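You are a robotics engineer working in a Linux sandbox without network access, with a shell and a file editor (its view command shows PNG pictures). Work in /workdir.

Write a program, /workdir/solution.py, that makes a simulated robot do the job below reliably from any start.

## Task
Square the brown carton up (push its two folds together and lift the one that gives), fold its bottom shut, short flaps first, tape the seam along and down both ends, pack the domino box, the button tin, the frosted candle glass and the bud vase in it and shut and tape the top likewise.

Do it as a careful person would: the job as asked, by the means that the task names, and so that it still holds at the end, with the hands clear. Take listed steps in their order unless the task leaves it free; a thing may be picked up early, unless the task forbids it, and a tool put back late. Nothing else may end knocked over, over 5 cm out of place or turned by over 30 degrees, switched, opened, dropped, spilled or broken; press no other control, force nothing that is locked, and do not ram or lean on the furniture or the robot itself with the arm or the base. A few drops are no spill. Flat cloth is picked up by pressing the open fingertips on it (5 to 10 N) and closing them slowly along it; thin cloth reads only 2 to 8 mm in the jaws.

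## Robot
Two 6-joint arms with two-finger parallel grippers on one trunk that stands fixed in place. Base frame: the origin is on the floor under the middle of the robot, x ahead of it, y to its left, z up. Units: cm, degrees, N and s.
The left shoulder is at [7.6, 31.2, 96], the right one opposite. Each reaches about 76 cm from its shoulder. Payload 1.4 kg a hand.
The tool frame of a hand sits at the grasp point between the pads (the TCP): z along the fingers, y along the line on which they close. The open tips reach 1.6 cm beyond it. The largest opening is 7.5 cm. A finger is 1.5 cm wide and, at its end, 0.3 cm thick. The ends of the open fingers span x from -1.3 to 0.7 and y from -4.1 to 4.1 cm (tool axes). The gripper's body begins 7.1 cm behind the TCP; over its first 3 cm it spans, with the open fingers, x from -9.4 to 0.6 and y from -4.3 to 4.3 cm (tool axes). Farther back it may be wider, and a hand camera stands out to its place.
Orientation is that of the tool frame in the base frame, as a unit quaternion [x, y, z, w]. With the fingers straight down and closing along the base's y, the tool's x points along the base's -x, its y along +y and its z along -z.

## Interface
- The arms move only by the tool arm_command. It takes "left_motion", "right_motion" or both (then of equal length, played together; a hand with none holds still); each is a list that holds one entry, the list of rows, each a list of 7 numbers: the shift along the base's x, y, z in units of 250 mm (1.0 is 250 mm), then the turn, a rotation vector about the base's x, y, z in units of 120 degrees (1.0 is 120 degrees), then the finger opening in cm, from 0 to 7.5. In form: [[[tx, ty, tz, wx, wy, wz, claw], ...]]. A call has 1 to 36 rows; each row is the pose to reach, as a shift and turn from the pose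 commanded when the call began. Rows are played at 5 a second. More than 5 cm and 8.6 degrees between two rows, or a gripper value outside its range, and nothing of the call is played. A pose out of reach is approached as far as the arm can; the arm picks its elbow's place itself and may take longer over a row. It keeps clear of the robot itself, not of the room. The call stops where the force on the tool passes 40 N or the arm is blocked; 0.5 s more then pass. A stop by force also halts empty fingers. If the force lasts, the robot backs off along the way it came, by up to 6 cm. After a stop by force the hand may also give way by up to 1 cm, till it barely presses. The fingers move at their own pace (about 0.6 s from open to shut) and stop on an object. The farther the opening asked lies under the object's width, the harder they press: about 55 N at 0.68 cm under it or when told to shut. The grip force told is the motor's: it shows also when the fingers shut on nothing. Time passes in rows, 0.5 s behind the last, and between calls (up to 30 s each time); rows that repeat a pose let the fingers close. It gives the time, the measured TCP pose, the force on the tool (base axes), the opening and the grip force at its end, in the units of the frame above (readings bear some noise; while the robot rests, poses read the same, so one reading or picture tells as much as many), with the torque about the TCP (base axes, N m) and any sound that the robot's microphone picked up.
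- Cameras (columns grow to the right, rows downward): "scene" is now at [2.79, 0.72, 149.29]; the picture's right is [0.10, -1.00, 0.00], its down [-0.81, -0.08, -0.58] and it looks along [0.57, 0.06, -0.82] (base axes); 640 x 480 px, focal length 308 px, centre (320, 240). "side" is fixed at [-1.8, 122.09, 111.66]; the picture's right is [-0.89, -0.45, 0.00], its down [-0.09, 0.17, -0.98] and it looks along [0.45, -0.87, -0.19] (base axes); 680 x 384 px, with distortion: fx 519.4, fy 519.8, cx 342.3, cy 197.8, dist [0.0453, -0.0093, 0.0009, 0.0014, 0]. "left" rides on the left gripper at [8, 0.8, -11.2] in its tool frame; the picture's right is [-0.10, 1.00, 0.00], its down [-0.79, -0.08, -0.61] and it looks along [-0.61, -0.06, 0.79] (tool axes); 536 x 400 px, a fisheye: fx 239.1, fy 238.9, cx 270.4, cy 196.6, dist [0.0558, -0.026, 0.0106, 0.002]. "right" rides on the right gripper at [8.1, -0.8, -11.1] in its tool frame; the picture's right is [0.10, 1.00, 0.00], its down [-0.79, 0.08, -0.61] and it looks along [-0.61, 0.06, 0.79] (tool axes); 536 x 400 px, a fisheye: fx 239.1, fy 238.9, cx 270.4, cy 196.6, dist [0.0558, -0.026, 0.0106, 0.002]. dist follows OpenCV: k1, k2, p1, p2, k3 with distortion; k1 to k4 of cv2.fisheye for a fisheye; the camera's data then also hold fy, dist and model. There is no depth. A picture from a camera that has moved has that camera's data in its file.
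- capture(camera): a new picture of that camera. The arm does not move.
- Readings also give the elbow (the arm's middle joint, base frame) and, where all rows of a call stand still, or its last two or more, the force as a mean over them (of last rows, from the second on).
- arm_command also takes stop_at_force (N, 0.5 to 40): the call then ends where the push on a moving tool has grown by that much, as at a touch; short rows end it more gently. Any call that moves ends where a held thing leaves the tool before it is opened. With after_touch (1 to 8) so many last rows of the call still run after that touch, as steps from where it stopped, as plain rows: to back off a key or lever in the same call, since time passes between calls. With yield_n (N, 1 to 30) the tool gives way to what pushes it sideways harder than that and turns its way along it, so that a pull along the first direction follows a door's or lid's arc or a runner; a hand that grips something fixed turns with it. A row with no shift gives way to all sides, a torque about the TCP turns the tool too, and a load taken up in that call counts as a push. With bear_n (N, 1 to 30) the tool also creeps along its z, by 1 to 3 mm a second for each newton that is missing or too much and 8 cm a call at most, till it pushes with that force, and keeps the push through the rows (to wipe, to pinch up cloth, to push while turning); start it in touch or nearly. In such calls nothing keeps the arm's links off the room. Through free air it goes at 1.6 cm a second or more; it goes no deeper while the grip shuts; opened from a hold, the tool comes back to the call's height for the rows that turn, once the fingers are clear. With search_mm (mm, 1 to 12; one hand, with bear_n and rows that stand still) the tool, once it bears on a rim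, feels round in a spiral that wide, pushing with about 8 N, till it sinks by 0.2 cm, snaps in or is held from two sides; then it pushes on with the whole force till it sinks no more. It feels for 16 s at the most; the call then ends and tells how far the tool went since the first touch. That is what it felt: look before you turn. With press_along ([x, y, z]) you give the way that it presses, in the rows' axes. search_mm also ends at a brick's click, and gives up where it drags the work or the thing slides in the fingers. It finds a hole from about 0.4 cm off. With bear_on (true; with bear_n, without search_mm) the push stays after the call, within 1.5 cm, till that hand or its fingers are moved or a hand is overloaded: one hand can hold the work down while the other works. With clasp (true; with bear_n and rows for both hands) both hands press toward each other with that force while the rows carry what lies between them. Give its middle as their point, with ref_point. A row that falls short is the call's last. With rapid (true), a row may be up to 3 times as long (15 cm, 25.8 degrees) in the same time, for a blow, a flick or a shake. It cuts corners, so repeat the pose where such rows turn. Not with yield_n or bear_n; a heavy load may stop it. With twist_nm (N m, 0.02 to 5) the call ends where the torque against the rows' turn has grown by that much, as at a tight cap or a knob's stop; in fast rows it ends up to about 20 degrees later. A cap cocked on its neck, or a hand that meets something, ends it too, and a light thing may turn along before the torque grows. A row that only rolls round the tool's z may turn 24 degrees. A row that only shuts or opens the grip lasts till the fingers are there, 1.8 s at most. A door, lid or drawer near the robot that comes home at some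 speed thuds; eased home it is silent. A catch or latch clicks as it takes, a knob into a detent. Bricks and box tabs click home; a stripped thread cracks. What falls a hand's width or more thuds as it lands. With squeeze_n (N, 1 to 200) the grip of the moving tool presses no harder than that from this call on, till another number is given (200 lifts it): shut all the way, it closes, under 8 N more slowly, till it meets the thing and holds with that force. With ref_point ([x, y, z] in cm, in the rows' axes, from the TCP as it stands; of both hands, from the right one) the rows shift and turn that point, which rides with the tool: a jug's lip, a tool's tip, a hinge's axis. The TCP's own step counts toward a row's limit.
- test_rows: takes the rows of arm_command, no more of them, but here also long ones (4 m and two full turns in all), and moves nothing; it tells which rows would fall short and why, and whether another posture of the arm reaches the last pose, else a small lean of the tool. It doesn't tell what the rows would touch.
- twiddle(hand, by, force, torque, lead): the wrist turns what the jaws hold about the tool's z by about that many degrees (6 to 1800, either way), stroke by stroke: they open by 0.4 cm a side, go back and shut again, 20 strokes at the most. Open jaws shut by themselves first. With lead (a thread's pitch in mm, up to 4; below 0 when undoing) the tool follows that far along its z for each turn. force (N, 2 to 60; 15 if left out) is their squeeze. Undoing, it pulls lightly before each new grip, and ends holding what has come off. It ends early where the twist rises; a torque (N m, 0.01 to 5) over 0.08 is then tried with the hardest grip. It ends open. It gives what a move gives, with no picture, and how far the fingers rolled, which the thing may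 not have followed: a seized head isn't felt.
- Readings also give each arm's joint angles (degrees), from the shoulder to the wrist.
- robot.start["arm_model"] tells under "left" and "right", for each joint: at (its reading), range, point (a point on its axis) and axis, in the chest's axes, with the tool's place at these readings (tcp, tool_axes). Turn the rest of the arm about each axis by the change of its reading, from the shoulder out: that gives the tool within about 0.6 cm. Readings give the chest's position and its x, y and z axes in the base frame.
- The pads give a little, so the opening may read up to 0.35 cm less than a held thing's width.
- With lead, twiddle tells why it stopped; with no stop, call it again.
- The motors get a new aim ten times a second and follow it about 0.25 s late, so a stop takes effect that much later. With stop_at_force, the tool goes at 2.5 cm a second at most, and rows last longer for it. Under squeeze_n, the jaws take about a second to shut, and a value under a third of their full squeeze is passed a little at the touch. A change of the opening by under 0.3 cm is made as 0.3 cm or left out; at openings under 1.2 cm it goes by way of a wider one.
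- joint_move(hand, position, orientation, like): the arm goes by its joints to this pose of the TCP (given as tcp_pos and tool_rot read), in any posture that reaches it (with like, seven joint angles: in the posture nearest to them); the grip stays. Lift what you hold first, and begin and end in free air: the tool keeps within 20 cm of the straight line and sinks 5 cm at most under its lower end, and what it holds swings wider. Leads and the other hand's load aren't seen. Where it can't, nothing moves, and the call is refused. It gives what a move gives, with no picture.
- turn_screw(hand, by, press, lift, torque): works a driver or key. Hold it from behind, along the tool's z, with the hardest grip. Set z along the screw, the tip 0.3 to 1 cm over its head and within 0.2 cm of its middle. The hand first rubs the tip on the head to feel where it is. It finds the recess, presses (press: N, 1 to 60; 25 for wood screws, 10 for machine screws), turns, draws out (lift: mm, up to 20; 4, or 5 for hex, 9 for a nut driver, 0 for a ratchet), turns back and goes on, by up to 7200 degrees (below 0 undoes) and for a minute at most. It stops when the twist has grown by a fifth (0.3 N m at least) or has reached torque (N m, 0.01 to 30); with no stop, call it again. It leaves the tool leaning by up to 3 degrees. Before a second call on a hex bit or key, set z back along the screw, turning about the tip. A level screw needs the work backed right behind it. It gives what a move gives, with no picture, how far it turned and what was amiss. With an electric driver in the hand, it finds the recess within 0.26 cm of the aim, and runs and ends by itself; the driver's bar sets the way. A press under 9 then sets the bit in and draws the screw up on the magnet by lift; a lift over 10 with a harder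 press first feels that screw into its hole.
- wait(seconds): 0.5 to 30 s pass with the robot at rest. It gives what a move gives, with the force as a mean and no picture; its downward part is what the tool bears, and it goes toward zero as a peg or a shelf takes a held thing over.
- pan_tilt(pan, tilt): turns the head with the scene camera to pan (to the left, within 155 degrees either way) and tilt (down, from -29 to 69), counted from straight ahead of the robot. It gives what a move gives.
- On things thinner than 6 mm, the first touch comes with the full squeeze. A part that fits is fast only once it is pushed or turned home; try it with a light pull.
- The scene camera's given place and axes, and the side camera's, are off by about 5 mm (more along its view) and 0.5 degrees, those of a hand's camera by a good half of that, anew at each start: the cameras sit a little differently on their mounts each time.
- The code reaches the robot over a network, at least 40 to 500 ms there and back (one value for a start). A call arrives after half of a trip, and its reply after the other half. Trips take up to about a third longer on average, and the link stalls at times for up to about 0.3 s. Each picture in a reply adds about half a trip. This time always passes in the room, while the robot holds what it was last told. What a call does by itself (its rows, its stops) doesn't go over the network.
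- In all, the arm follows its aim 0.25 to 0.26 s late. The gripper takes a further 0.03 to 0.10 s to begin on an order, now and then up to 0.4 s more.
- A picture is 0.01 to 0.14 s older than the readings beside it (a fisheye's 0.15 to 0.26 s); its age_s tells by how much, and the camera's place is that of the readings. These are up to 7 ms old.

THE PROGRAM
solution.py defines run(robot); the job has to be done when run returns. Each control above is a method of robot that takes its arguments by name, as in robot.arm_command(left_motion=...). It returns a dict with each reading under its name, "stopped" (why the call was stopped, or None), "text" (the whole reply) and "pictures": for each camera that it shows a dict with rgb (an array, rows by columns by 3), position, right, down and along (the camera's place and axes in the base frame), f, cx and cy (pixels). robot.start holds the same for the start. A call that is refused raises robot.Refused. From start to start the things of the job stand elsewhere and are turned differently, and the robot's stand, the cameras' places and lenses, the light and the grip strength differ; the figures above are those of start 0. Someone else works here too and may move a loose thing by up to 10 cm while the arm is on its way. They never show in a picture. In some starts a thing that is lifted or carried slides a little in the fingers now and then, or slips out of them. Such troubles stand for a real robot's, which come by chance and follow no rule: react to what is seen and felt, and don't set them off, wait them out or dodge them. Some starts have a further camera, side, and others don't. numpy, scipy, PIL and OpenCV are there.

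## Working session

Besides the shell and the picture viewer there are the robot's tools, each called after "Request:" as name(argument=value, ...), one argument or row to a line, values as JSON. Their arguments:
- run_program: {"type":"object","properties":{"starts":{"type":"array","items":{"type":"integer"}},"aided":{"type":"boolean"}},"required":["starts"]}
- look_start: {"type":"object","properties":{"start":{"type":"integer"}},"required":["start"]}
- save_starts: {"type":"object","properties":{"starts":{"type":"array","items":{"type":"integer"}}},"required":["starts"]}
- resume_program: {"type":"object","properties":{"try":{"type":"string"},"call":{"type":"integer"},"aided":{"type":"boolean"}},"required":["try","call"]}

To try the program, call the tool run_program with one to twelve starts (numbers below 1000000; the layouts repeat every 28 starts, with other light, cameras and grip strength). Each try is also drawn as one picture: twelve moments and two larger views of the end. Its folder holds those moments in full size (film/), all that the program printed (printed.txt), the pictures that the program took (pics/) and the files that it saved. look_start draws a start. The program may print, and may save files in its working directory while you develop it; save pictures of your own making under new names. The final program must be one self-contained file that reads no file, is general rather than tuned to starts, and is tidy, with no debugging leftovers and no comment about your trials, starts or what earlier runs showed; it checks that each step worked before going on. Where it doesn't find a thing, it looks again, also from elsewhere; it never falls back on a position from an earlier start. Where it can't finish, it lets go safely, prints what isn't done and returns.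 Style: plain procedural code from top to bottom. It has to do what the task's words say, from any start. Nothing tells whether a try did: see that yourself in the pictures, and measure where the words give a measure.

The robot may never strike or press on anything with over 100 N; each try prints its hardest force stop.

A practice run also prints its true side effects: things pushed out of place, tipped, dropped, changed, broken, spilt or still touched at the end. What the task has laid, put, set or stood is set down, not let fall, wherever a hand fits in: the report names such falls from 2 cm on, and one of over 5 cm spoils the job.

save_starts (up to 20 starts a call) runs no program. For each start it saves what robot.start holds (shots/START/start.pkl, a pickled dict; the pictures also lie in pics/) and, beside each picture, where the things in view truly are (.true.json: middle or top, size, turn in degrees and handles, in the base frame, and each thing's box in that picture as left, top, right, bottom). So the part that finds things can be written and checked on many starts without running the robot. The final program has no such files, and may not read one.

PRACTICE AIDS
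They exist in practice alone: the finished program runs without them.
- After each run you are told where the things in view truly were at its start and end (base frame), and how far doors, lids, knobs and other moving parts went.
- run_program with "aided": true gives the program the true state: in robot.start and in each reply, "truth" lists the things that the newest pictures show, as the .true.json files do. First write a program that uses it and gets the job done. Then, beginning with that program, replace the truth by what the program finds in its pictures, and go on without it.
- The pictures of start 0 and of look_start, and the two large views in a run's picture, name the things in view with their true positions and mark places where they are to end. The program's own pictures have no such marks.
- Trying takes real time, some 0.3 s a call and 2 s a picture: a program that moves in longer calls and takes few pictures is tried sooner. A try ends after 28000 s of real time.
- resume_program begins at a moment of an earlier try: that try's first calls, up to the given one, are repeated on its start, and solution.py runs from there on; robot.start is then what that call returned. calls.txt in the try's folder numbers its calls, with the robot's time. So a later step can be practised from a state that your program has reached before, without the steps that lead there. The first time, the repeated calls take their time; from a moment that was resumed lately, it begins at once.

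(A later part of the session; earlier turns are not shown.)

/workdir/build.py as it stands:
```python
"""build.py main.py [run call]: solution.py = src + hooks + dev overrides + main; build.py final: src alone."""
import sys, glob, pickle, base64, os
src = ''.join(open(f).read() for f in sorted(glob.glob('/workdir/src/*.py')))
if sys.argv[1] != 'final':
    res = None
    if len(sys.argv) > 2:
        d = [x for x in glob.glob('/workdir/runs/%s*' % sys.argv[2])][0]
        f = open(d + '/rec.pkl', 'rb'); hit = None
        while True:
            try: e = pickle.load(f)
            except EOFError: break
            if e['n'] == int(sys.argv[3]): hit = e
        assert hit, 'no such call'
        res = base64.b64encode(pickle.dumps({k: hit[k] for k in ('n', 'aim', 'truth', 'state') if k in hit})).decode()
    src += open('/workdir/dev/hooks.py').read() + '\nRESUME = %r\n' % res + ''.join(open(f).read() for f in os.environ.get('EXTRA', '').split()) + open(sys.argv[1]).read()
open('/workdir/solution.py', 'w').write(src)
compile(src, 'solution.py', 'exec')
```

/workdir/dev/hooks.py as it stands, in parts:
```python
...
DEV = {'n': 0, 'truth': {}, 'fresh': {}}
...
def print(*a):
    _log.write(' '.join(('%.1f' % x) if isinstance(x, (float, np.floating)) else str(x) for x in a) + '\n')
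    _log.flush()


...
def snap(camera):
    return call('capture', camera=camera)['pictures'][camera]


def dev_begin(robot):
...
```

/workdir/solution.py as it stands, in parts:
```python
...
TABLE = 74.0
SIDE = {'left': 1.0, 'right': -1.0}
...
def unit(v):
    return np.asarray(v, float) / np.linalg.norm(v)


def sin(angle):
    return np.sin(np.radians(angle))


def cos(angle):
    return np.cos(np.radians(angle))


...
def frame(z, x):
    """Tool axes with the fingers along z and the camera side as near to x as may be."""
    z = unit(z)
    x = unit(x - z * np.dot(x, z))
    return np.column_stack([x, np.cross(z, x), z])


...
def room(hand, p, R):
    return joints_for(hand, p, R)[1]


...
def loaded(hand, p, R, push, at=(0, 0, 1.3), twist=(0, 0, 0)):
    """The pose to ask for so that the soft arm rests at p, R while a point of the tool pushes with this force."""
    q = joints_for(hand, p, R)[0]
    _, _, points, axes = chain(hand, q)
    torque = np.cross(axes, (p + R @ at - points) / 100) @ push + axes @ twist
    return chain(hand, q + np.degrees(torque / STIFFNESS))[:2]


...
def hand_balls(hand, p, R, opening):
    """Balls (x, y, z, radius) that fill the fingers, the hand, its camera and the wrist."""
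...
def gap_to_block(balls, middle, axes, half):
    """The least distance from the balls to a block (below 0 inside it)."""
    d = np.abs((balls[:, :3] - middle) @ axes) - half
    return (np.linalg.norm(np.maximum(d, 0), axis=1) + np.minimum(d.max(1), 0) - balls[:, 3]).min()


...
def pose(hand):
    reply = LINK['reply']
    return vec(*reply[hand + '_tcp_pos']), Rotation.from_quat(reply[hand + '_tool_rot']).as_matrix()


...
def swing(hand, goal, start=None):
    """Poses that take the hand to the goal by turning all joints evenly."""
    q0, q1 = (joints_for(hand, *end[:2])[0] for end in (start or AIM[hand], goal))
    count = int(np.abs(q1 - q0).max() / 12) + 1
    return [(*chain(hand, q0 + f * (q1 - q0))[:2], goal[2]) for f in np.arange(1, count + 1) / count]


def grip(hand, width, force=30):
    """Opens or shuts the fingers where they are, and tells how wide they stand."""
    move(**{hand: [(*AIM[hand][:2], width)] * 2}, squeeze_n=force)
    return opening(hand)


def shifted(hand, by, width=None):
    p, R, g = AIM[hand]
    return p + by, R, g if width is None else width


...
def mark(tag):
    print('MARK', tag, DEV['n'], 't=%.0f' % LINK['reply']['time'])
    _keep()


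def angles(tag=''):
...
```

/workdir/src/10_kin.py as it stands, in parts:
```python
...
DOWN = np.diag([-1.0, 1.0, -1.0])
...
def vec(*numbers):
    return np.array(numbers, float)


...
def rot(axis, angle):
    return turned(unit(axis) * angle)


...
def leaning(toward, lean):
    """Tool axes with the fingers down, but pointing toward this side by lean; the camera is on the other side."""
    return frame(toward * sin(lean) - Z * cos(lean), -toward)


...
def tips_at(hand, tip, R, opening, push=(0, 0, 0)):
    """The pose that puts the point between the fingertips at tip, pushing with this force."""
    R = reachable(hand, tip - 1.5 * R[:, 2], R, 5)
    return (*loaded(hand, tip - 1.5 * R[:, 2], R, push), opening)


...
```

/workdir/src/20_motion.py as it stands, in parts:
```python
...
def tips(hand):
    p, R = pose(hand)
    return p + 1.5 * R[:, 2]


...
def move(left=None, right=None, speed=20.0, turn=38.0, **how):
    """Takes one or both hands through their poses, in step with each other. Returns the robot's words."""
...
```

View /workdir/v/a.png

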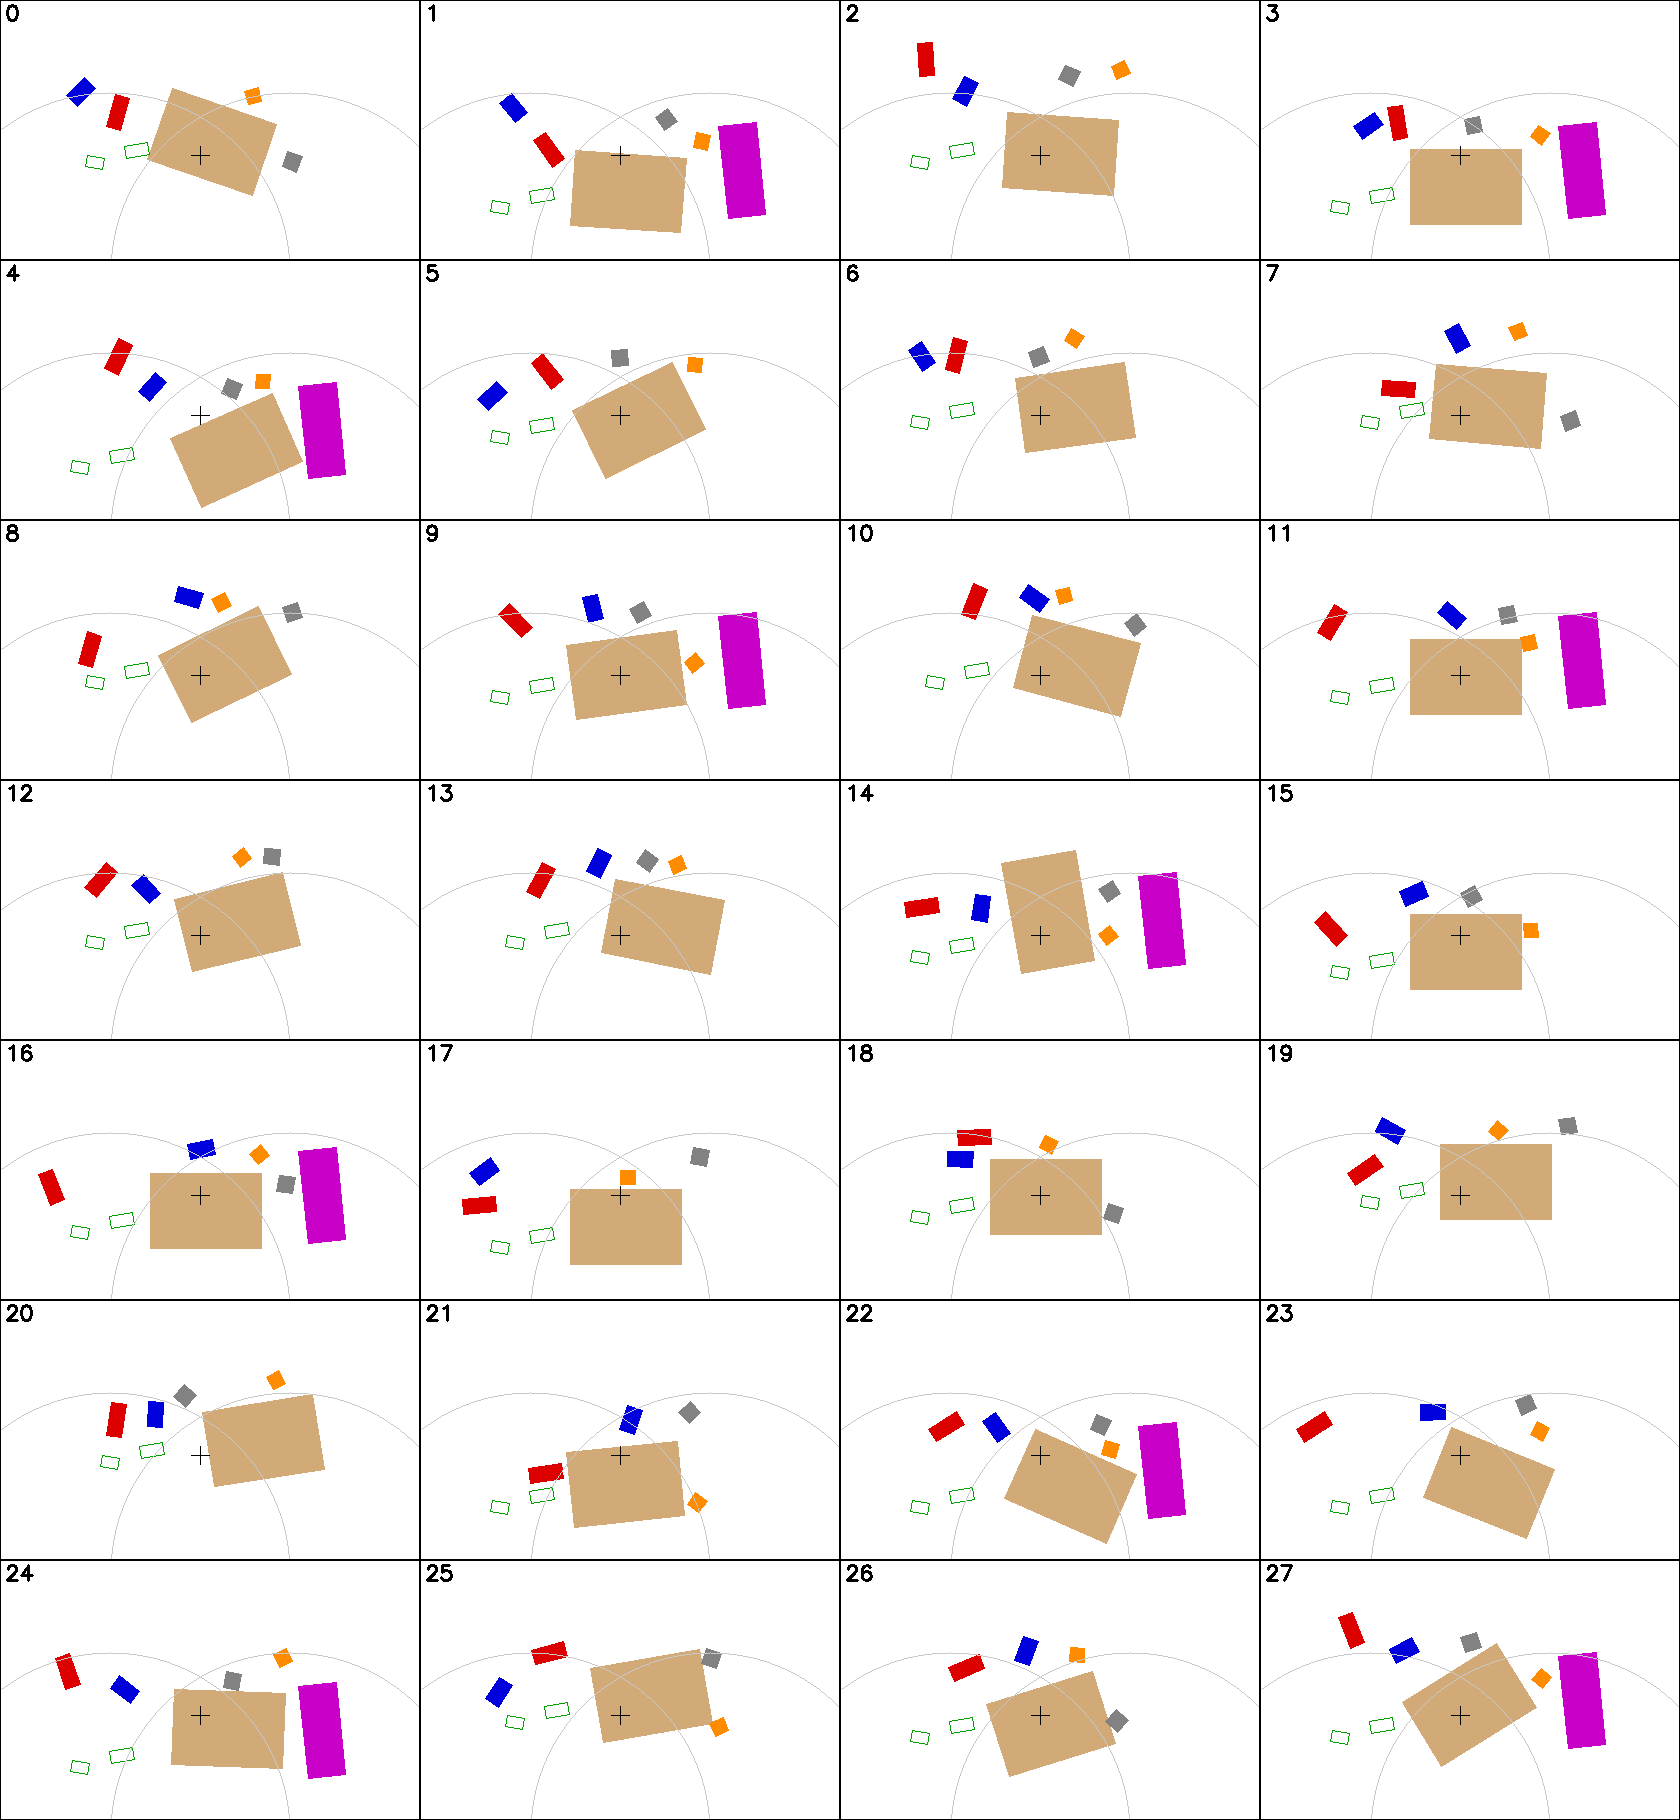

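```bash
cd /workdir; for n in 036 039 045; do d=$(ls -d runs/${n}_* | head -1); echo "=== $d"; sed -n '/^def run/,$p' $d/solution.py; done; for n in 039 045 051 053; do echo "== $n"; grep -v '^ *$' runs/${n}_*/log.txt | cut -c1-150 | head -${N:-26}; done
```

```text
=== runs/036_start30
def run(robot):
    begin(robot)
    snap('scene')
    square()
    snap('scene'); angles()
    b = body()
    c = (vec(*b['']) + b[' back wall']) / 2
    tilt(c, G['truth']['brown carton']['yaw'] + 90, 86.6, vec(43, -7, 0))
    snap('scene'); angles()
=== runs/039_start30
def run(robot):
    begin(robot, RESUME)
    snap('scene')
    b = body()
    yaw = G['truth']['brown carton']['yaw'] + 90
    hinge = vec(*b[' back wall']) - 5.1 * rot(Z, yaw)[:, 0]
    stand(hinge, yaw, (45, -8), 0)
    snap('scene'); angles()
    p, R = G['aim']['right'][:2]
    move(right=[(p, R, 4)] * 3 + [(p - 9 * R[:, 2], R, 4)], speed=8); angles()
    snap('scene'); angles()
=== runs/045_start30
def run(robot):
    begin(robot, RESUME)
    snap('scene')
    b = body()
    yaw = G['truth']['brown carton']['yaw'] + 90
    hinge = vec(*b[' back wall']) - 5.1 * rot(Z, yaw)[:, 0]
    stand(hinge, yaw, (43.5, -10), 0)
    snap('scene'); angles()
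    b = body()
    A = rot(Z, G['truth']['brown carton']['yaw'] + 90)
    hinge = vec(*b[' back wall']) + A @ vec(-6.3, 11.2, 4.7)
    def go(steps, **how):
        move(left=[poke(hinge + x * A[:, 0], A[:, 1], a, lean, push=F) for a, lean, F, x in steps], **how)
    start = poke(hinge + 5.5 * A[:, 1], A[:, 1], 0, 45)
    move(left=swing('left', start[0] + 5 * Z, start[1], 6) + [start])
    for seg in (((0, 45, 1, 0),), ((20, 45, 2, 0),), ((45, 45, 3, 0),), ((60, 42, 3, -1), (90, 38, 4, -1)), ((110, 33, 5, -1), (130, 28, 6, -1)), ((140, 24, 7, -1), (155, 20, 8, -1))):
        go(seg, speed=5); angles()
    snap('scene')
    go(((130, 28, 0, -1), (100, 33, 0, -1), (50, 40, 0, -1)), speed=6); angles()
    snap('scene')
== 039
#15  t=29.3 | R p[ 30.8 -12.   98.5] e[-0.3 -0.1 -0.4] r[ 0.  3. -0.] F[1. 0. 2.] g7.48/0  
#16  t=32.1 | R p[ 36.3 -11.4  93.1] e[-0.1 -0.1 -0.2] r[ 0. -0. -1.] F[-2. -0. -2.] g7.48/0  
      wall 77.9 bot FBLR 0 -0 0 -0 top - 0 0 -0 C [45.5, -8.6, 74.7] -95.0 3 I
#17  t=36.1 | R p[ 37.4 -10.9  95.2] e[1.  0.3 1.9] r[ 1. -5. -0.] F[-0. -0.  1.] g0.31/51  
      wall 78.0 bot FBLR 0 -28 0 -0 top - 0 0 -0 C [46.5, -8.2, 75.1] -95.0 7 I
#18  t=38.5 | R p[ 38.4  -8.  104. ] e[ 0.6 -0.  -0.2] r[-1. -3.  0.] F[-5. -2. -4.] g0.31/30  
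      wall 68.7 bot FBLR 0 -10 0 -0 top - 0 0 - C [25.5, -2.8, 88.9] -89.0 79 I [32.1, -2.4, 94.7] -89.0
{'': [25.5, -2.8, 88.9], ' back wall': [39.6, -7.9, 91.9], ' left wall': [32.5, 5.8, 89.9], ' right wall': [32.6, -16.5, 90.9]}
#19  t=40.5 | R p[ 43.   -8.4 101.3] e[-0.3 -0.4 -0.2] r[-1. -0. -1.] F[-5. -2. -3.] g0.27/30  
      wall 68.7 bot FBLR 0 -10 0 -0 top - 0 0 - C [29.8, -3.1, 86.5] -90.0 80 I [36.5, -2.7, 92.2] -90.0
{'': [29.8, -3.1, 86.5], ' back wall': [43.9, -8.3, 89.3], ' left wall': [36.9, 5.5, 87.3], ' right wall': [36.8, -16.9, 88.5]}
#20  t=42.9 | R p[50.  -7.6 98.6] e[-1.8  0.4  1.6] r[ 2.  2. -0.] F[-8. -2.  2.] g0.31/30  
      wall 73.9 bot FBLR 0 6 0 -0 top - 4 0 - C [35.4, -3.0, 87.2] -89.0 92 I [43.2, -2.8, 91.3] -89.0
{'': [35.4, -3.0, 87.2], ' back wall': [50.2, -6.8, 86.6], ' left wall': [42.6, 6.3, 86.9], ' right wall': [43.0, -16.1, 86.9]}
      wall 73.9 bot FBLR 0 6 0 -0 top - 4 0 - C [35.4, -3.0, 87.2] -89.0 92 I [43.2, -2.8, 91.3] -89.0
#22  t=45.7 | R p[ 51.  -13.6 104.4] e[ 0.2 -0.   0.4] r[-0. -1. -1.] F[-6. -1. -4.] g3.98/0  
      wall 73.9 bot FBLR 0 -2 0 -0 top -1 - 0 - C [35.0, -3.0, 86.6] -89.0 90 I [42.7, -2.8, 91.1] -89.0
      wall 73.9 bot FBLR 0 -2 0 -0 top -1 - 0 - C [35.0, -3.0, 86.6] -89.0 90 I [42.7, -2.8, 91.1] -89.0
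== 045
#15  t=29.5 | R p[ 31.  -12.1  98.5] e[-0.2 -0.1 -0.2] r[ 0.  3. -0.] F[ 2. -0.  2.] g7.48/0  
#16  t=32.5 | R p[ 36.3 -11.6  92.7] e[-0.1 -0.3 -0.7] r[-0.  1. -1.] F[ 0. -0. -3.] g7.48/0  
      wall 77.9 bot FBLR 0 0 0 -0 top - 0 0 -0 C [45.5, -8.7, 74.6] -94.0 2 I
#17  t=36.6 | R p[ 37.4 -11.1  94.9] e[1.  0.2 1.6] r[ 1. -4. -0.] F[ 1. -0. -0.] g0.31/48  
      wall 77.3 bot FBLR 0 -30 0 -0 top - 0 0 0 C [46.6, -8.1, 74.9] -95.0 6 I
OUT OF REACH right -3 [ 14.  52.  28.  91.  45. -70.]
#18  t=40.2 | R p[ 52.4  -9.4 100.9] e[0.4 0.2 0.5] r[-0. -2. -1.] F[-5. -1. -3.] g0.27/30  
      wall 72.1 bot FBLR 0 -7 0 -0 top - 0 0 - C [37.9, -4.1, 86.7] -90.0 84 I [45.1, -4.0, 91.9] -90.0
#19  t=42.2 | R p[51.  -9.6 98.4] e[-0.4  0.4  2.7] r[ 1. -2. -0.] F[-3. -0.  5.] g0.27/30  
      wall 71.2 bot FBLR 0 -4 0 -0 top - -0 0 - C [35.9, -4.1, 86.6] -89.0 90 I [43.6, -3.9, 91.1] -89.0
      wall 71.2 bot FBLR 0 -4 0 -0 top - -0 0 - C [35.9, -4.1, 86.6] -89.0 90 I [43.6, -3.9, 91.1] -89.0
#21  t=45.7 | L p[43.6  9.9 96.8] e[-0.4  0.4 -0.5] r[2. 2. 1.] F[ 4. -1.  1.] g6.02/0  
#22  t=47.5 | L p[43.4  4.1 97.6] e[-0.7  0.6  0.1] r[ 0.  1. -0.] F[-6.  3. -2.] g6.02/0  
      wall 89.0 bot FBLR 0 -4 2 -0 top - 0 0 0 C [35.3, -8.6, 86.6] -89.0 90 I [42.9, -8.5, 91.1] -89.0
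#23  t=48.6 | L p[43.5  3.2 97.2] e[-0.4  1.6 -0. ] r[2. 1. 1.] F[-5.  5. -0.] g6.02/0  
      wall 90.9 bot FBLR 0 -4 9 -0 top - 0 0 0 C [35.3, -9.2, 86.7] -89.0 90 I [43.0, -9.0, 91.1] -89.0
#24  t=49.8 | L p[42.8  1.5 95.6] e[-0.9  1.7 -0. ] r[2. 2. 1.] F[-5.  6. -0.] g6.02/0  
      wall 112.8 bot FBLR 0 -4 8 -0 top 1 1 0 - C [36.7, -14.8, 86.7] -90.0 90 I [44.4, -14.8, 91.1] -90.0
#25  t=51.6 | L p[42.4 -0.1 93.4] e[-0.   0.7  2.3] r[-1. -1.  0.] F[-7.  6.  4.] g5.98/0  
      wall 123.0 bot FBLR 0 -4 10 -0 top 1 3 0 - C [38.4, -17.2, 86.6] -91.0 90 I [46.0, -17.3, 91.1] -91.0
#26  t=53.3 | L p[43.4  0.8 92. ] e[ 1.4 -1.3  4.7] r[-6. -5.  0.] F[-8.  5.  9.] g5.98/0  
      wall 132.8 bot FBLR 0 -4 8 -0 top -1 4 -1 - C [40.2, -19.5, 86.6] -91.0 90 I [47.9, -19.6, 91.1] -91.0
#27  t=54.7 | L p[43.9  2.  92.2] e[ 2.  -3.3  5.7] r[-10.  -8.  -2.] F[-9.  3. 12.] g5.98/0  
      wall 132.8 bot FBLR 0 -4 8 -0 top -1 5 -1 - C [40.3, -19.5, 86.6] -91.0 90 I [47.9, -19.6, 91.1] -91.0
#29  t=58.2 | L p[42.8  0.5 94.8] e[-0.3  0.6 -1.3] r[3. 2. 1.] F[ 4. -1.  1.] g6.02/0  
      wall 116.7 bot FBLR 0 -3 6 -0 top -0 4 -1 - C [37.9, -16.0, 86.7] -92.0 90 I [45.6, -16.2, 91.1] -92.0
== 051
#21  t=45.7 | L p[45.5  9.9 96.8] e[-0.4  0.4 -0.6] r[2. 3. 1.] F[ 4. -1.  1.] g6.02/0  
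#22  t=47.5 | L p[45.4  4.2 98.3] e[-0.6  0.6  0.2] r[ 0.  1. -0.] F[-7.  4. -2.] g6.02/0  
      wall 87.9 bot FBLR 0 -4 3 -0 top - 0 0 0 C [35.3, -8.4, 86.6] -89.0 90 I [42.9, -8.2, 91.1] -89.0
#23  t=48.6 | L p[45.3  3.  97.8] e[-0.5  1.7  0.1] r[2. 1. 1.] F[-6.  6. -1.] g6.02/0  
      wall 90.7 bot FBLR 0 -4 10 -0 top - 0 0 0 C [35.3, -9.1, 86.7] -89.0 90 I [43.0, -9.0, 91.1] -89.0
#24  t=49.8 | L p[45.1  1.3 97.5] e[0.4 1.7 1.3] r[ 1. -0.  2.] F[-0.  5.  3.] g6.02/0  
      wall 92.8 bot FBLR 0 -4 22 -0 top - 0 0 0 C [35.5, -9.9, 86.7] -90.0 90 I [43.2, -9.8, 91.1] -90.0
#25  t=51.0 | L p[45.2 -0.3 96.7] e[1.5 1.1 2.2] r[-1. -4.  1.] F[2. 4. 5.] g5.98/0  
      wall 94.0 bot FBLR 0 -4 39 -0 top 1 0 0 - C [35.5, -10.3, 86.6] -90.0 90 I [43.2, -10.2, 91.1] -90.0
#26  t=52.4 | L p[45.3 -1.7 95. ] e[ 2.4 -0.2  3.5] r[-4. -6.  0.] F[1. 3. 5.] g5.98/0  
      wall 94.0 bot FBLR 0 -4 66 -0 top 1 0 0 - C [35.5, -10.3, 86.6] -90.0 90 I [43.1, -10.2, 91.1] -90.0
#27  t=53.9 | L p[45.3 -1.8 94.6] e[ 2.7 -2.5  6.8] r[-11.  -9.  -0.] F[-4.  4. 15.] g5.98/0  
      wall 93.9 bot FBLR 0 -5 71 -0 top 2 0 0 - C [35.5, -10.2, 86.6] -90.0 90 I [43.1, -10.2, 91.1] -90.0
#28  t=55.1 | L p[43.4 -0.1 88.2] e[ 0.6 -3.1  1.2] r[-8. -2. -1.] F[-6.  1. -0.] g6.02/0  
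      wall 85.1 bot FBLR 0 -4 149 -0 top 1 0 0 - C [35.6, -7.5, 86.6] -91.0 90 I [43.3, -7.5, 91.1] -91.0
#30  t=58.6 | L p[44.   0.8 96.7] e[ 0.6 -0.2 -0.8] r[ 1. -0.  1.] F[ 5. -3.  1.] g6.02/0  
      wall 87.3 bot FBLR 0 -4 108 -0 top 1 0 0 - C [35.6, -8.0, 86.6] -90.0 90 I [43.2, -8.1, 91.1] -90.0
== 053
#34  t=63.5 | L p[43.4  7.5 91.5] e[0.  0.4 0.6] r[ 1. -0.  1.] F[-1.  0.  1.] g6.02/0 | R p[ 43.3 -24.2  98.9] e[-0.  -0.1  0.7] r[-0. -1.  0.] F[0. 
#35  t=65.4 | L p[42.9  4.5 91.2] e[-0.3  1.9 -0.5] r[3. 1. 2.] F[-4.  6. -0.] g6.02/0 | R p[ 43.3 -20.   97.4] e[ 0.3 -2.  -1. ] r[-4.  1. -1.] F[ 5.
      wall 87.4 bot FBLR 0 -8 93 12 top 1 - 0 0 C [36.0, -8.4, 86.6] -88.0 90 I [43.6, -8.0, 91.1] -88.0
#36  t=66.6 | L p[43.   4.5 91.2] e[-0.3  1.9 -0.5] r[3. 1. 2.] F[-4.  6.  0.] g6.02/0 | R p[ 43.4 -18.2  96.5] e[ 0.6 -1.7 -0.6] r[-3. -0. -1.] F[ 5.
      wall 87.4 bot FBLR 0 -8 93 33 top 1 - 0 0 C [36.0, -8.4, 86.6] -87.0 90 I [43.7, -8.0, 91.1] -87.0
#37  t=67.8 | L p[43.   4.5 91.2] e[-0.3  1.5 -0.3] r[2. 1. 2.] F[-3.  5. -1.] g6.02/0 | R p[ 43.4 -16.7  95.3] e[ 0.8 -1.2  0.6] r[-0. -2. -1.] F[ 4.
      wall 87.4 bot FBLR 0 -8 93 56 top 1 - 0 0 C [36.0, -8.4, 86.6] -87.0 90 I [43.7, -8.0, 91.1] -87.0
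#38  t=69.4 | L p[43.   4.6 91.2] e[-0.3  0.3  0.3] r[ 0.  0. -0.] F[-3.  2. -0.] g6.02/0 | R p[ 43.4 -15.8  92.8] e[0.8 0.1 1.9] r[ 2. -3.  0.] F[ 1.
      wall 87.4 bot FBLR 0 -8 81 96 top 1 - 0 0 C [36.0, -8.4, 86.6] -87.0 90 I [43.7, -8.0, 91.1] -87.0
#39  t=71.9 | L p[42.5 -1.2 92. ] e[-0.3 -0.1  0.9] r[-1. -0. -1.] F[-5.  3. -0.] g4.01/0  
      wall 87.4 bot FBLR 0 -8 105 97 top 1 - 0 0 C [36.0, -8.4, 86.6] -87.0 90 I [43.7, -8.0, 91.1] -87.0
#40  t=73.3 | L p[42.9 -0.8 90. ] e[ 0.4 -1.3  1.6] r[-4. -2. -1.] F[-4.  2.  2.] g4.01/0 | R p[ 43.2 -15.5  91.2] e[0.7 1.3 2. ] r[ 4. -3.  1.] F[-0.
      wall 87.4 bot FBLR 0 -8 128 115 top 1 - 0 0 C [36.0, -8.4, 86.6] -87.0 90 I [43.7, -8.0, 91.1] -87.0
#41  t=74.4 | L p[42.8  0.  88.7] e[ 0.2 -1.8  1.3] r[-5. -1. -1.] F[-5.  2.  1.] g4.01/0 | R p[ 43.  -16.3  89.2] e[0.5 1.8 1.3] r[ 5. -2.  1.] F[0. 
      wall 87.4 bot FBLR 0 -8 147 142 top 1 - 0 0 C [36.0, -8.4, 86.6] -87.0 90 I [43.7, -8.0, 91.1] -87.0
#42  t=75.5 | L p[43.   1.3 88. ] e[ 0.3 -1.9  1. ] r[-5. -2. -1.] F[-6.  2. -1.] g4.01/0 | R p[ 42.9 -17.7  88.1] e[0.3 1.8 0.7] r[ 5. -1.  1.] F[-3.
      wall 87.4 bot FBLR 0 -8 162 164 top 1 - 0 0 C [36.0, -8.4, 86.6] -87.0 90 I [43.7, -8.0, 91.1] -87.0
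#44  t=78.2 | L p[44.   3.2 97.1] e[ 0.7 -0.1 -0.9] r[1. 0. 1.] F[ 6. -3.  2.] g4.01/0 | R p[ 43.3 -20.4  96.7] e[-0.  -0.3 -1.3] r[-1.  2. -1.] F[-0.
      wall 87.4 bot FBLR 0 -8 100 - top 1 0 0 - C [36.0, -8.4, 86.6] -87.0 90 I [43.7, -8.0, 91.1] -87.0
#45  t=79.7 | L p[42.8  7.1 89.1] e[-0.1  0.5  0.4] r[1. 0. 0.] F[-1.  0.  1.] g6.02/0 | R p[ 44.2 -23.9  89.3] e[-0.3 -0.5  0.6] r[-1.  0. -0.] F[-0.
#46  t=83.7 | L p[35.2  2.8 87.7] e[-2.2  2.4 -3.4] r[ 7.  7. -1.] F[ 2.  3. -1.] g6.02/0 | R p[ 49.7 -18.5  89.1] e[ 1.7 -2.  -0. ] r[-2. -4. -1.] F[
      wall 87.4 bot FBLR -0 -8 93 - top 1 0 0 - C [37.1, -11.1, 86.7] -55.0 90 I [43.4, -6.8, 91.1] -55.0
#47  t=86.1 | L p[33.9  4.8 99.1] e[ 0.2 -0.4 -0.6] r[-0. -1. -0.] F[-1. -1. -1.] g6.02/0 | R p[ 51.5 -21.   98.5] e[-0.   0.1 -1.3] r[ 1.  2. -0.] F[
      wall 87.4 bot FBLR -0 -8 91 - top 1 0 0 - C [37.1, -11.1, 86.6] -55.0 90 I [43.5, -6.8, 91.1] -55.0
      wall 87.4 bot FBLR -0 -8 91 - top 1 0 0 - C [37.1, -11.1, 86.6] -55.0 90 I [43.5, -6.8, 91.1] -55.0
#49  t=91.0 | L p[ 53.6   0.6 104.6] e[-0.2 -0.4  0.6] r[-2. -0.  1.] F[-5.  3. -4.] g4.01/0 | R p[ 31.9 -15.2 103.6] e[-0.2 -0.1 -0. ] r[-1.  1.  2.]
```

```bash
cd /workdir; cat > dev/main.py <<'E'
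def flat():
    t = DEV['truth']['brown carton']
    A = rot(Z, t['yaw'] + 90)
    return vec(*t['centre']) - 7.5 * A[:, 1], t['yaw'] + 90
def run(robot):
    dev_begin(robot)
    move(right=(vec(30, -25, 97), DOWN, 7.5))
    snap('scene')
    for tag, R, g, d, spin in (('vert', DOWN, 7.5, -4 * Y, 0), ('lean25', leaning(X, 25), 7.5, 4 * Y, 0), ('lean50', leaning(X, 50), 7.5, -4 * Y, 0), ('spin', leaning(X, 15), 7.5, 0 * Y, 20),
                        ('ylean28', rot(X, 28) @ DOWN, 0, 4 * X, 0), ('shut', leaning(X, 15), 0, -4 * X, 0)):
        c, yaw = flat()
        at = vec(*c[:2], 75.2)
        move(right=[tips_at('right', at + 8 * Z, R, g), tips_at('right', at + 2 * Z, R, g)])
        move(right=tips_at('right', at, R, g, -8 * Z), speed=4)
        a = tips('right'); print(tag, *flat())
        move(right=tips_at('right', at + d, rot(Z, spin) @ R, g, -8 * Z + d), speed=4, turn=15)
        print(tag, 'hand', tips('right') - a, 'carton', flat()[0] - c, flat()[1] - yaw)
        move(right=tips_at('right', at + d + 6 * Z, rot(Z, spin) @ R, g), speed=10)
E
python build.py dev/main.py
```

```text
(no output)
```

Request:
run_program(
  starts=[30],
  aided=true,
)

```text
start 30: the program ran to its end; ended at 49 s after 26 calls; force stops 0; side effects: none; picture: runs/085_start30/film.png
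truly, at the start (base frame, cm): brown carton middle [45.9, 0.6, 74.2], turned -94.0 degrees; domino box middle [76.9, 38.0, 75.7], turned -177.0 degrees; brown carton inside top [41.4, 0.9, 81.8], turned -94.0 degrees; button tin middle [66.2, 24.9, 75.7], turned 152.0 degrees; frosted candle glass middle [71.4, -9.8, 77.2], turned 155.0 degrees; bud vase middle [73.3, -26.9, 77.6], turned -66.0 degrees; brown carton back bottom flap middle [35.9, -13.7, 75.1], turned to 0.0 degrees (shut 90.0, open 0.0); brown carton front bottom flap middle [37.0, 1.2, 74.2], turned to 0.0 degrees (shut 90.0, open 0.0); brown carton left bottom flap middle [37.6, 4.7, 74.8], turned to 0.0 degrees (shut 90.0, open 0.0); short shaker middle [42.5, 40.0, 76.7], turned -101.0 degrees; brown carton back wall middle [44.7, -14.4, 75.1], turned to 178.0 degrees (shut 90.0, open 0.0); brown carton left wall middle [46.1, 4.1, 74.8], turned to 2.0 degrees (shut 90.0, open 0.0); tall shaker middle [46.5, 26.0, 78.7], turned -81.0 degrees; brown carton back top flap middle [53.6, -15.0, 75.1], turned to 0.0 degrees (shut 90.0, open 0.0); brown carton front top flap middle [54.7, -0.1, 74.2], turned to 0.0 degrees (shut 90.0, open 0.0); brown carton left top flap middle [54.6, 3.4, 74.8], turned to 0.0 degrees (shut 90.0, open 0.0)
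truly, at the end (base frame, cm): brown carton middle [44.7, -3.1, 74.2], turned -84.0 degrees; domino box middle [76.9, 38.0, 75.7], turned -177.0 degrees; brown carton inside top [40.3, -3.6, 81.8], turned -84.0 degrees; button tin middle [66.2, 24.9, 75.7], turned 152.0 degrees; frosted candle glass middle [71.4, -9.8, 77.2], turned 155.0 degrees; bud vase middle [73.3, -26.9, 77.6], turned -66.0 degrees; brown carton back wall middle [46.4, -18.0, 75.1], turned to 178.0 degrees (shut 90.0, open 0.0); brown carton back bottom flap middle [37.6, -19.0, 75.1], turned to 0.0 degrees (shut 90.0, open 0.0); brown carton left wall middle [44.3, 0.4, 74.8], turned to 2.0 degrees (shut 90.0, open 0.0); brown carton back top flap middle [55.2, -17.0, 75.1], turned to 0.0 degrees (shut 90.0, open 0.0); brown carton front bottom flap middle [35.9, -4.1, 74.2], turned to 0.0 degrees (shut 90.0, open 0.0); brown carton front top flap middle [53.5, -2.1, 74.2], turned to 0.0 degrees (shut 90.0, open 0.0); brown carton left bottom flap middle [35.9, -0.6, 74.8], turned to 0.0 degrees (shut 90.0, open 0.0); brown carton left top flap middle [52.7, 1.3, 74.8], turned to 0.0 degrees (shut 90.0, open 0.0); short shaker middle [42.5, 40.0, 76.7], turned -101.0 degrees; red tape gun middle [54.9, -40.8, 76.9], turned 6.0 degrees
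truly, parts that move: brown carton back bottom flap turns from 90 (shut) to 0 (open) degrees: 0 at the start, 0 to 0 on the way, 0 at the end; brown carton front bottom flap turns from 90 (shut) to 0 (open) degrees: 0 at the start, 0 to 0 on the way, 0 at the end; brown carton left bottom flap turns from 90 (shut) to 0 (open) degrees: 0 at the start, 0 to 0 on the way, 0 at the end; brown carton back wall turns from 90 (shut) to 0 (open) degrees: 178 at the start, 178 to 178 on the way, 178 at the end; brown carton left wall turns from 90 (shut) to 0 (open) degrees: 2 at the start, 2 to 2 on the way, 2 at the end; brown carton back top flap turns from 90 (shut) to 0 (open) degrees: 0 at the start, 0 to 0 on the way, 0 at the end; brown carton front top flap turns from 90 (shut) to 0 (open) degrees: 0 at the start, 0 to 0 on the way, 0 at the end; brown carton left top flap turns from 90 (shut) to 0 (open) degrees: 0 at the start, 0 to 0 on the way, 0 at the end
```

```bash
cd /workdir; grep -v '^#' runs/085*/log.txt; grep '^#' runs/085*/log.txt | sed -n 4,6p
```

```text
vert [45.4 -6.9 74.2] -4.0
vert hand [ 0.3 -3.9  0. ] carton [ 0.1 -3.2  0. ] 0.0
lean25 [ 45.4 -10.2  74.2] -4.0
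lean25 hand [0.5 4.9 0.1] carton [0.5 4.4 0. ] 0.0
lean50 [45.9 -5.8 74.2] -4.0
lean50 hand [ 0.3 -4.5  0.1] carton [-0.2 -4.1  0. ] 8.0
spin [ 45.7 -10.8  74.2] 4.0
spin hand [-0.5 -0.1  0. ] carton [0. 0. 0.] 1.0
ylean28 [ 45.7 -10.8  74.2] 5.0
ylean28 hand [4.8 0.2 0.1] carton [4.6 0.5 0. ] -4.0
shut [ 50.2 -10.3  74.2] 1.0
shut hand [-3.4  0.3  0.1] carton [-2.9  0.2  0. ] 4.0
#4 t=6 | R [45.4 -6.9 76.7] e[0.6 0.6 2.5] r[ 2. -1. -0.] F[-0.  0. -8.] g7.48  
#5 t=8 | R [ 45.7 -10.8  76.7] e[1.3 3.  2.4] r[ 6. -4.  0.] F[-0. -4. -8.] g7.51  
#6 t=10 | R [ 45.4 -10.9  82.3] e[-0.  -0.  -0.4] r[-0.  1. -0.] F[0. 0. 1.] g7.51  
```

```bash
cd /workdir
cat > src/40_carton.py <<'E'


# ---------------------------------------------------------------- making up the carton

def drag(middle, to, spin):
    """Presses on the flat carton with both hands and slides it over the table."""
    def hand_at(hand, f, up, push):
        tip = middle + f * (to - middle) + rot(Z, (f - 0.5) * spin) @ Y * 10 * SIDE[hand] + (1.0 + up) * Z
        return tips_at(hand, tip, leaning(rot(Z, -30 * SIDE[hand]) @ X, 22), 0, -push * Z)
    move(**{hand: swing(hand, hand_at(hand, 0, 16, 0)) for hand in SIDE})
    move(**{hand: hand_at(hand, 0, 2.5, 0) for hand in SIDE})
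    move(**{hand: hand_at(hand, 0, 0, 8) for hand in SIDE}, speed=4)
    move(**{hand: [hand_at(hand, f, 0, 8) for f in (0.3, 0.6, 0.9, 1.2 if np.linalg.norm(to - middle) < 5 else 1.08)] for hand in SIDE}, speed=7)
    move(**{hand: [hand_at(hand, 1, 2, 0), hand_at(hand, 1, 16, 0)] for hand in SIDE}, speed=15)


def square_up(middle, A):
    """Pushes the two folds together, lifts the right one, and bends the walls on so that they stay open."""
    along = A[:, 1]
    R = {hand: A @ rot(X, -28 * SIDE[hand]) @ DOWN for hand in SIDE}
    width = {'left': 0.0, 'right': 0.7}

    def before(hand, up):
        return tips_at(hand, middle + SIDE[hand] * (20.5 + 0.44 * width[hand]) * along + up * Z, R[hand], width[hand])

    def pushing(hand, p, push):
        return (*loaded(hand, p, R[hand], push), width[hand])
    move(**{hand: swing(hand, before(hand, 17)) for hand in SIDE})
    move(**{hand: before(hand, 2.4) for hand in SIDE})
    move(**{hand: before(hand, -0.4) for hand in SIDE}, speed=3)
    left, right = (pose(hand)[0] - SIDE[hand] * 2.0 * along for hand in SIDE)
    steps = ((12, 3, 0), (12, 0, 2.5), (22, 0, 2.5))
    move(left=[pushing('left', left, -force * along - 3 * Z) for force, _, _ in steps],
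         right=[pushing('right', right + lift * Z, force * along - down * Z) for force, down, lift in steps], speed=5)
    angles()

    def slide(angle):
        return -along * np.interp(angle, (20, 80), (0, 9))

    def arc(angle):
        return right + slide(angle) + 15 * (along * (1 - cos(angle)) + Z * (sin(angle) - sin(2)))
    steps = ((20, 14), (30, 9), (42, 6), (55, 5), (70, 4), (80, 4))
    move(left=[pushing('left', left + slide(angle), -(force + 2) * along - 2 * Z) for angle, force in steps],
         right=[pushing('right', arc(angle), force * unit(left + slide(angle) - arc(angle))) for angle, force in steps], speed=8)
    angles()
    move(right=pushing('right', arc(88), 2 * along - 11 * Z), speed=8)
    p = pose('left')[0]
    move(left=[(p + A @ by, R['left'], 0) for by in (vec(0, 2, 1), vec(0, 4, 12), vec(-6, 12, 20))], speed=12)
    steps = ((96, 2, 17), (106, 1, 15), (118, 0, 9), (130, 0, 6), (137, 0, 5))
    move(right=[pushing('right', arc(angle), force * along - down * Z) for angle, force, down in steps], speed=6)
    angles()
    move(right=[pushing('right', arc(angle) + up * Z, 0 * Z) for angle, up in ((120, 1), (105, 1), (90, 1), (75, 1), (60, 7))], speed=8)
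    angles()


def flap_grip(root, A, slope, lean):
    """The right hand's pose on the flap that points to the robot from root and rises by slope."""
    d = A @ rot(Y, slope) @ X
    return root - 5.0 * d, frame(d * cos(lean) + A[:, 1] * sin(lean), d)


def stand_up(root, A, to):
    """Pinches the upper bottom flap of the lying carton and stands it bottom up. The hand keeps its hold."""
    p, R = flap_grip(root, A, 42, 45)

    def under(back, up):
        return root + A @ vec(-back, 0, up) - 1.6 * R[:, 2] + 3.75 * A @ rot(Y, 42) @ Z, R, 7.5
    move(right=swing('right', under(10.5, 6)))
    move(right=[under(10, -2), under(6.5, -1.8), (p + 0.5 * Z, R, 7.5)], speed=7); angles()
    grip('right', 0); angles()
    end = vec(*to[:2], TABLE + 17.7) + 7.67 * X
    move(right=[(*flap_grip(root + 5 * Z, A, 65, 45), 0), (*flap_grip(end + vec(-8, 0, 6), np.eye(3), 90, 45), 0),
                (*flap_grip(end + vec(-1, 0, 3), np.eye(3), 95, 45), 0)], speed=8, turn=30); angles()
    move(right=[(*flap_grip(end + by, np.eye(3), slope, 45), 0) for by, slope in ((vec(-1, 0, 1), 95), (-0.3 * Z, 92))], speed=4); angles()


# ---------------------------------------------------------------- folding flaps

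def hinge(mid, A, side):
    """The middle of an upper flap's crease, and the way out from it."""
    return mid + A @ (side * vec(7.67, 11.17, 0)) + Z * (5.1 if side[0] else 4.7), A @ side


def astride(hand, root, out, toward, lean, angle, roll, width, push=0.0, reach=5.0):
    """The pose with the outer fingertip on a flap that is folded in by angle; the hand is rolled about the crease."""
    axis = np.cross(out, Z)
    tip = root + reach * rot(axis, angle) @ Z - width / 2 * rot(axis, roll) @ out
    return tips_at(hand, tip, rot(axis, roll) @ leaning(toward, lean), width, -push * Z)


def pinch_flap(hand, root, out, toward, lean, ajar=0.0):
    """Comes down over a standing flap that may stand out by ajar, and pinches it."""
    R = leaning(toward, lean)
    move(**{hand: swing(hand, tips_at(hand, root + ajar * out + 12 * Z, R, 7.5))})
    move(**{hand: tips_at(hand, root + ajar * out + 5 * Z, R, 7.5)}, speed=10)
    move(**{hand: [tips_at(hand, root + 5 * Z, R, 4), tips_at(hand, root + 5 * Z, R, 2)]}, speed=4)
    return grip(hand, 0, 40)


def fold_pinched(hand, root, out, toward, lean, push):
    """Rolls a pinched flap half way in, then opens and presses it on down with the outer finger."""
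    flap = (hand, root, out, toward, lean)
    move(**{hand: [astride(*flap, angle, angle * 1.08, 0) for angle in (12, 25, 38, 50)]}, speed=6, turn=25); angles()
    steps = ((52, 50, 1.5, 0.5), (55, 38, 3, 0.7), (62, 25, 4, 0.8), (75, 12, 4.5, 0.9), (93, 0, 4.5, 1))
    for angle, roll, width, f in steps:
        move(**{hand: astride(*flap, angle, roll, width, f * push)}, speed=6, turn=30); angles()


def leave_flap(hand, root, out, toward, lean):
    flap = (hand, root, out, toward, lean)
    move(**{hand: [astride(*flap, 70, 0, 4.5), astride(*flap, 45, 0, 5.5), astride(*flap, 15, 0, 5.5, reach=12)]}, speed=10); angles()
E
cat > dev/main.py <<'E'
def flat():
    t = DEV['truth']['brown carton']
    A = rot(Z, t['yaw'] + 90)
    return vec(*t['centre'][:2], TABLE) - 7.5 * A[:, 1], t['yaw'] + 90
def wall(n): return vec(*DEV['truth']['brown carton' + n]['centre'])
def box():
    return (wall('') + wall(' back wall')) / 2, rot(Z, DEV['truth']['brown carton']['yaw'] + 90)
def run(robot):
    dev_begin(robot)
    move(right=(vec(30, -25, 97), DOWN, 7.5))
    snap('scene')
    c, yaw = flat()
    drag(c, vec(44, -8, TABLE), -yaw); print(*flat())
    c, yaw = flat()
    square_up(c, rot(Z, yaw))
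    snap('scene'); mark('squared')
    A = box()[1]
    stand_up(wall(' back wall') - 5.1 * A[:, 0], A, vec(44, -5))
    snap('scene'); mark('stood')
    mid, A = vec(44, -5, 86.6), np.eye(3)
    root, out = hinge(mid, A, Y)
    print(pinch_flap('left', root, out, X, 28, ajar=2.0)); angles()
    grip('right', 4)
    move(right=[shifted('right', vec(0, -5, 6)), (vec(40, -30, 104), leaning(X, 28), 7.5)], speed=12); angles()
    mark('pinched')
    fold_pinched('left', root, out, X, 28, 6)
    leave_flap('left', root, out, X, 28)
    move(left=(vec(36, 25, 104), leaning(X, 28), 7.5))
    snap('scene'); mark('first')
    mid, A = box()
    root, out = hinge(mid, A, -Y)
    pinch_flap('right', root, out, A[:, 0], 28); angles()
    fold_pinched('right', root, out, A[:, 0], 28, 6)
    leave_flap('right', root, out, A[:, 0], 28)
    snap('scene'); mark('second')
E
python build.py dev/main.py
cat > q.py <<'E'
exec(open('/workdir/solution.py').read().split('# =====')[0])
np.set_printoptions(suppress=True,precision=0,linewidth=200)
for z in (86.6,79.2):
 for yc in (-5,-10):
  mid=vec(44,yc,z)
  for hand,side,tw,lean,al in (('left',Y,X,28,0),('left',Y,X,38,0),('right',-Y,X,28,0),('right',X,Y,45,-3)):
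    root,out=hinge(mid,np.eye(3),side); root=root+al*tw; axis=np.cross(out,Z); o=[]
    for a,roll,s in ((0,0,12),(0,0,5),(25,27,5),(50,54,5),(93,0,5)):
        R=rot(axis,roll)@leaning(tw,lean); p=root+s*rot(axis,a)@Z-1.5*R[:,2]
        o.append(round(room(hand,p,R)))
    print(z,yc,hand,side,lean,o)
E
python q.py
```

```text
86.6 -5 left [0. 1. 0.] 28 [15, 33, -3, -58, 39]
86.6 -5 left [0. 1. 0.] 38 [31, 47, 20, -28, 53]
86.6 -5 right [-0. -1. -0.] 28 [23, 40, 22, -7, 48]
86.6 -5 right [1. 0. 0.] 45 [-23, 14, 48, 41, 37]
86.6 -10 left [0. 1. 0.] 28 [4, 27, -34, -95, 31]
86.6 -10 left [0. 1. 0.] 38 [25, 42, 1, -66, 46]
86.6 -10 right [-0. -1. -0.] 28 [25, 42, 30, 10, 51]
86.6 -10 right [1. 0. 0.] 45 [-21, 9, 41, 38, 31]
79.2 -5 left [0. 1. 0.] 28 [34, 49, 17, -45, 54]
79.2 -5 left [0. 1. 0.] 38 [48, 63, 36, -15, 63]
79.2 -5 right [-0. -1. -0.] 28 [41, 56, 38, 8, 64]
79.2 -5 right [1. 0. 0.] 45 [16, 32, 48, 35, 45]
79.2 -10 left [0. 1. 0.] 28 [28, 43, -13, -82, 46]
79.2 -10 left [0. 1. 0.] 38 [43, 58, 23, -53, 61]
79.2 -10 right [-0. -1. -0.] 28 [42, 58, 46, 24, 61]
79.2 -10 right [1. 0. 0.] 45 [10, 27, 41, 31, 42]
```

```bash
cd /workdir; cat > q.py <<'E'
exec(open('/workdir/solution.py').read().split('# =====')[0])
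np.set_printoptions(suppress=True,precision=0,linewidth=200)
def panels(mid,A):
    o=[]
    for side in (X,-X,Y,-Y):
        root,out=hinge(mid,A,side); t=np.cross(Z,out)
        o.append((root+3.75*Z,np.column_stack([out,t,Z]),vec(0.18,10.8 if side[0] else 7.2,3.75)))
    return dict(zip(('far','near','left','right'),o))
def test(hand,mid,name,side,tw,lean,al,seq):
    root,out=hinge(mid,np.eye(3),side); root=root+al*tw; axis=np.cross(out,Z); o=[];g=9
    for a,roll,s in seq:
        R=rot(axis,roll)@leaning(tw,lean); p=root+s*rot(axis,a)@Z-1.5*R[:,2]
        o.append(round(room(hand,p,R))); b=hand_balls(hand,p,R,0)
        g=min([g]+[gap_to_block(b,*P) for n,P in panels(mid,np.eye(3)).items() if n!=name])
    return o,round(g,1)
seq=((0,0,11),(0,0,5),(25,27,5),(45,48,5))
for xc,yc in ((42,0),(42,-3.5),(44,-5),(42,-8)):
  mid=vec(xc,yc,86.6)
  print(xc,yc,'stand',round(room('right',*flap_grip(mid+vec(7.67,0,5.1+2),np.eye(3),95,45))))
  for lean,al in ((38,0),(44,1.5)):
    print('   ',lean,'L/left',*test('left',mid,'left',Y,X,lean,al,seq),'R/right',*test('right',mid,'right',-Y,X,lean,al,seq),'R/left',*test('right',mid,'left',Y,X,lean,al,((0,15,11),(10,15,5),(45,48,5),(93,10,5))))
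  print('    R/far',*test('right',mid,'far',X,Y,45,-3,((0,15,11),(10,15,5),(45,48,5),(93,10,5))))
E
python q.py
```

```text
42 0 stand -12
    38 L/left [37, 51, 30, 7] 0.8 R/right [37, 51, 30, 7] 0.8 R/left [24, 46, 58, 56] 0.8
    44 L/left [46, 60, 41, 22] 1.4 R/right [46, 60, 41, 22] 1.4 R/left [31, 51, 58, 61] 0.4
    R/far [34, 50, 48, 52] 0.4
42 -3.5 stand 7
    38 L/left [35, 49, 23, -7] 0.8 R/right [39, 53, 36, 17] 0.8 R/left [35, 51, 54, 60] 0.8
    44 L/left [44, 57, 35, 10] 1.4 R/right [48, 62, 43, 27] 1.4 R/left [43, 58, 53, 63] 0.4
    R/far [32, 47, 44, 50] 0.4
44 -5 stand -17
    38 L/left [33, 47, 20, -18] 0.8 R/right [40, 54, 39, 23] 0.8 R/left [36, 52, 56, 61] 0.8
    44 L/left [43, 56, 32, 4] 1.4 R/right [49, 63, 45, 28] 1.4 R/left [44, 59, 55, 65] 0.4
    R/far [28, 44, 44, 49] 0.4
42 -8 stand 7
    38 L/left [30, 44, 12, -32] 0.8 R/right [41, 55, 43, 30] 0.8 R/left [40, 55, 48, 64] 0.8
    44 L/left [39, 53, 24, -17] 1.4 R/right [50, 57, 46, 28] 1.4 R/left [48, 63, 47, 66] 0.4
    R/far [28, 43, 41, 47] 0.4
```

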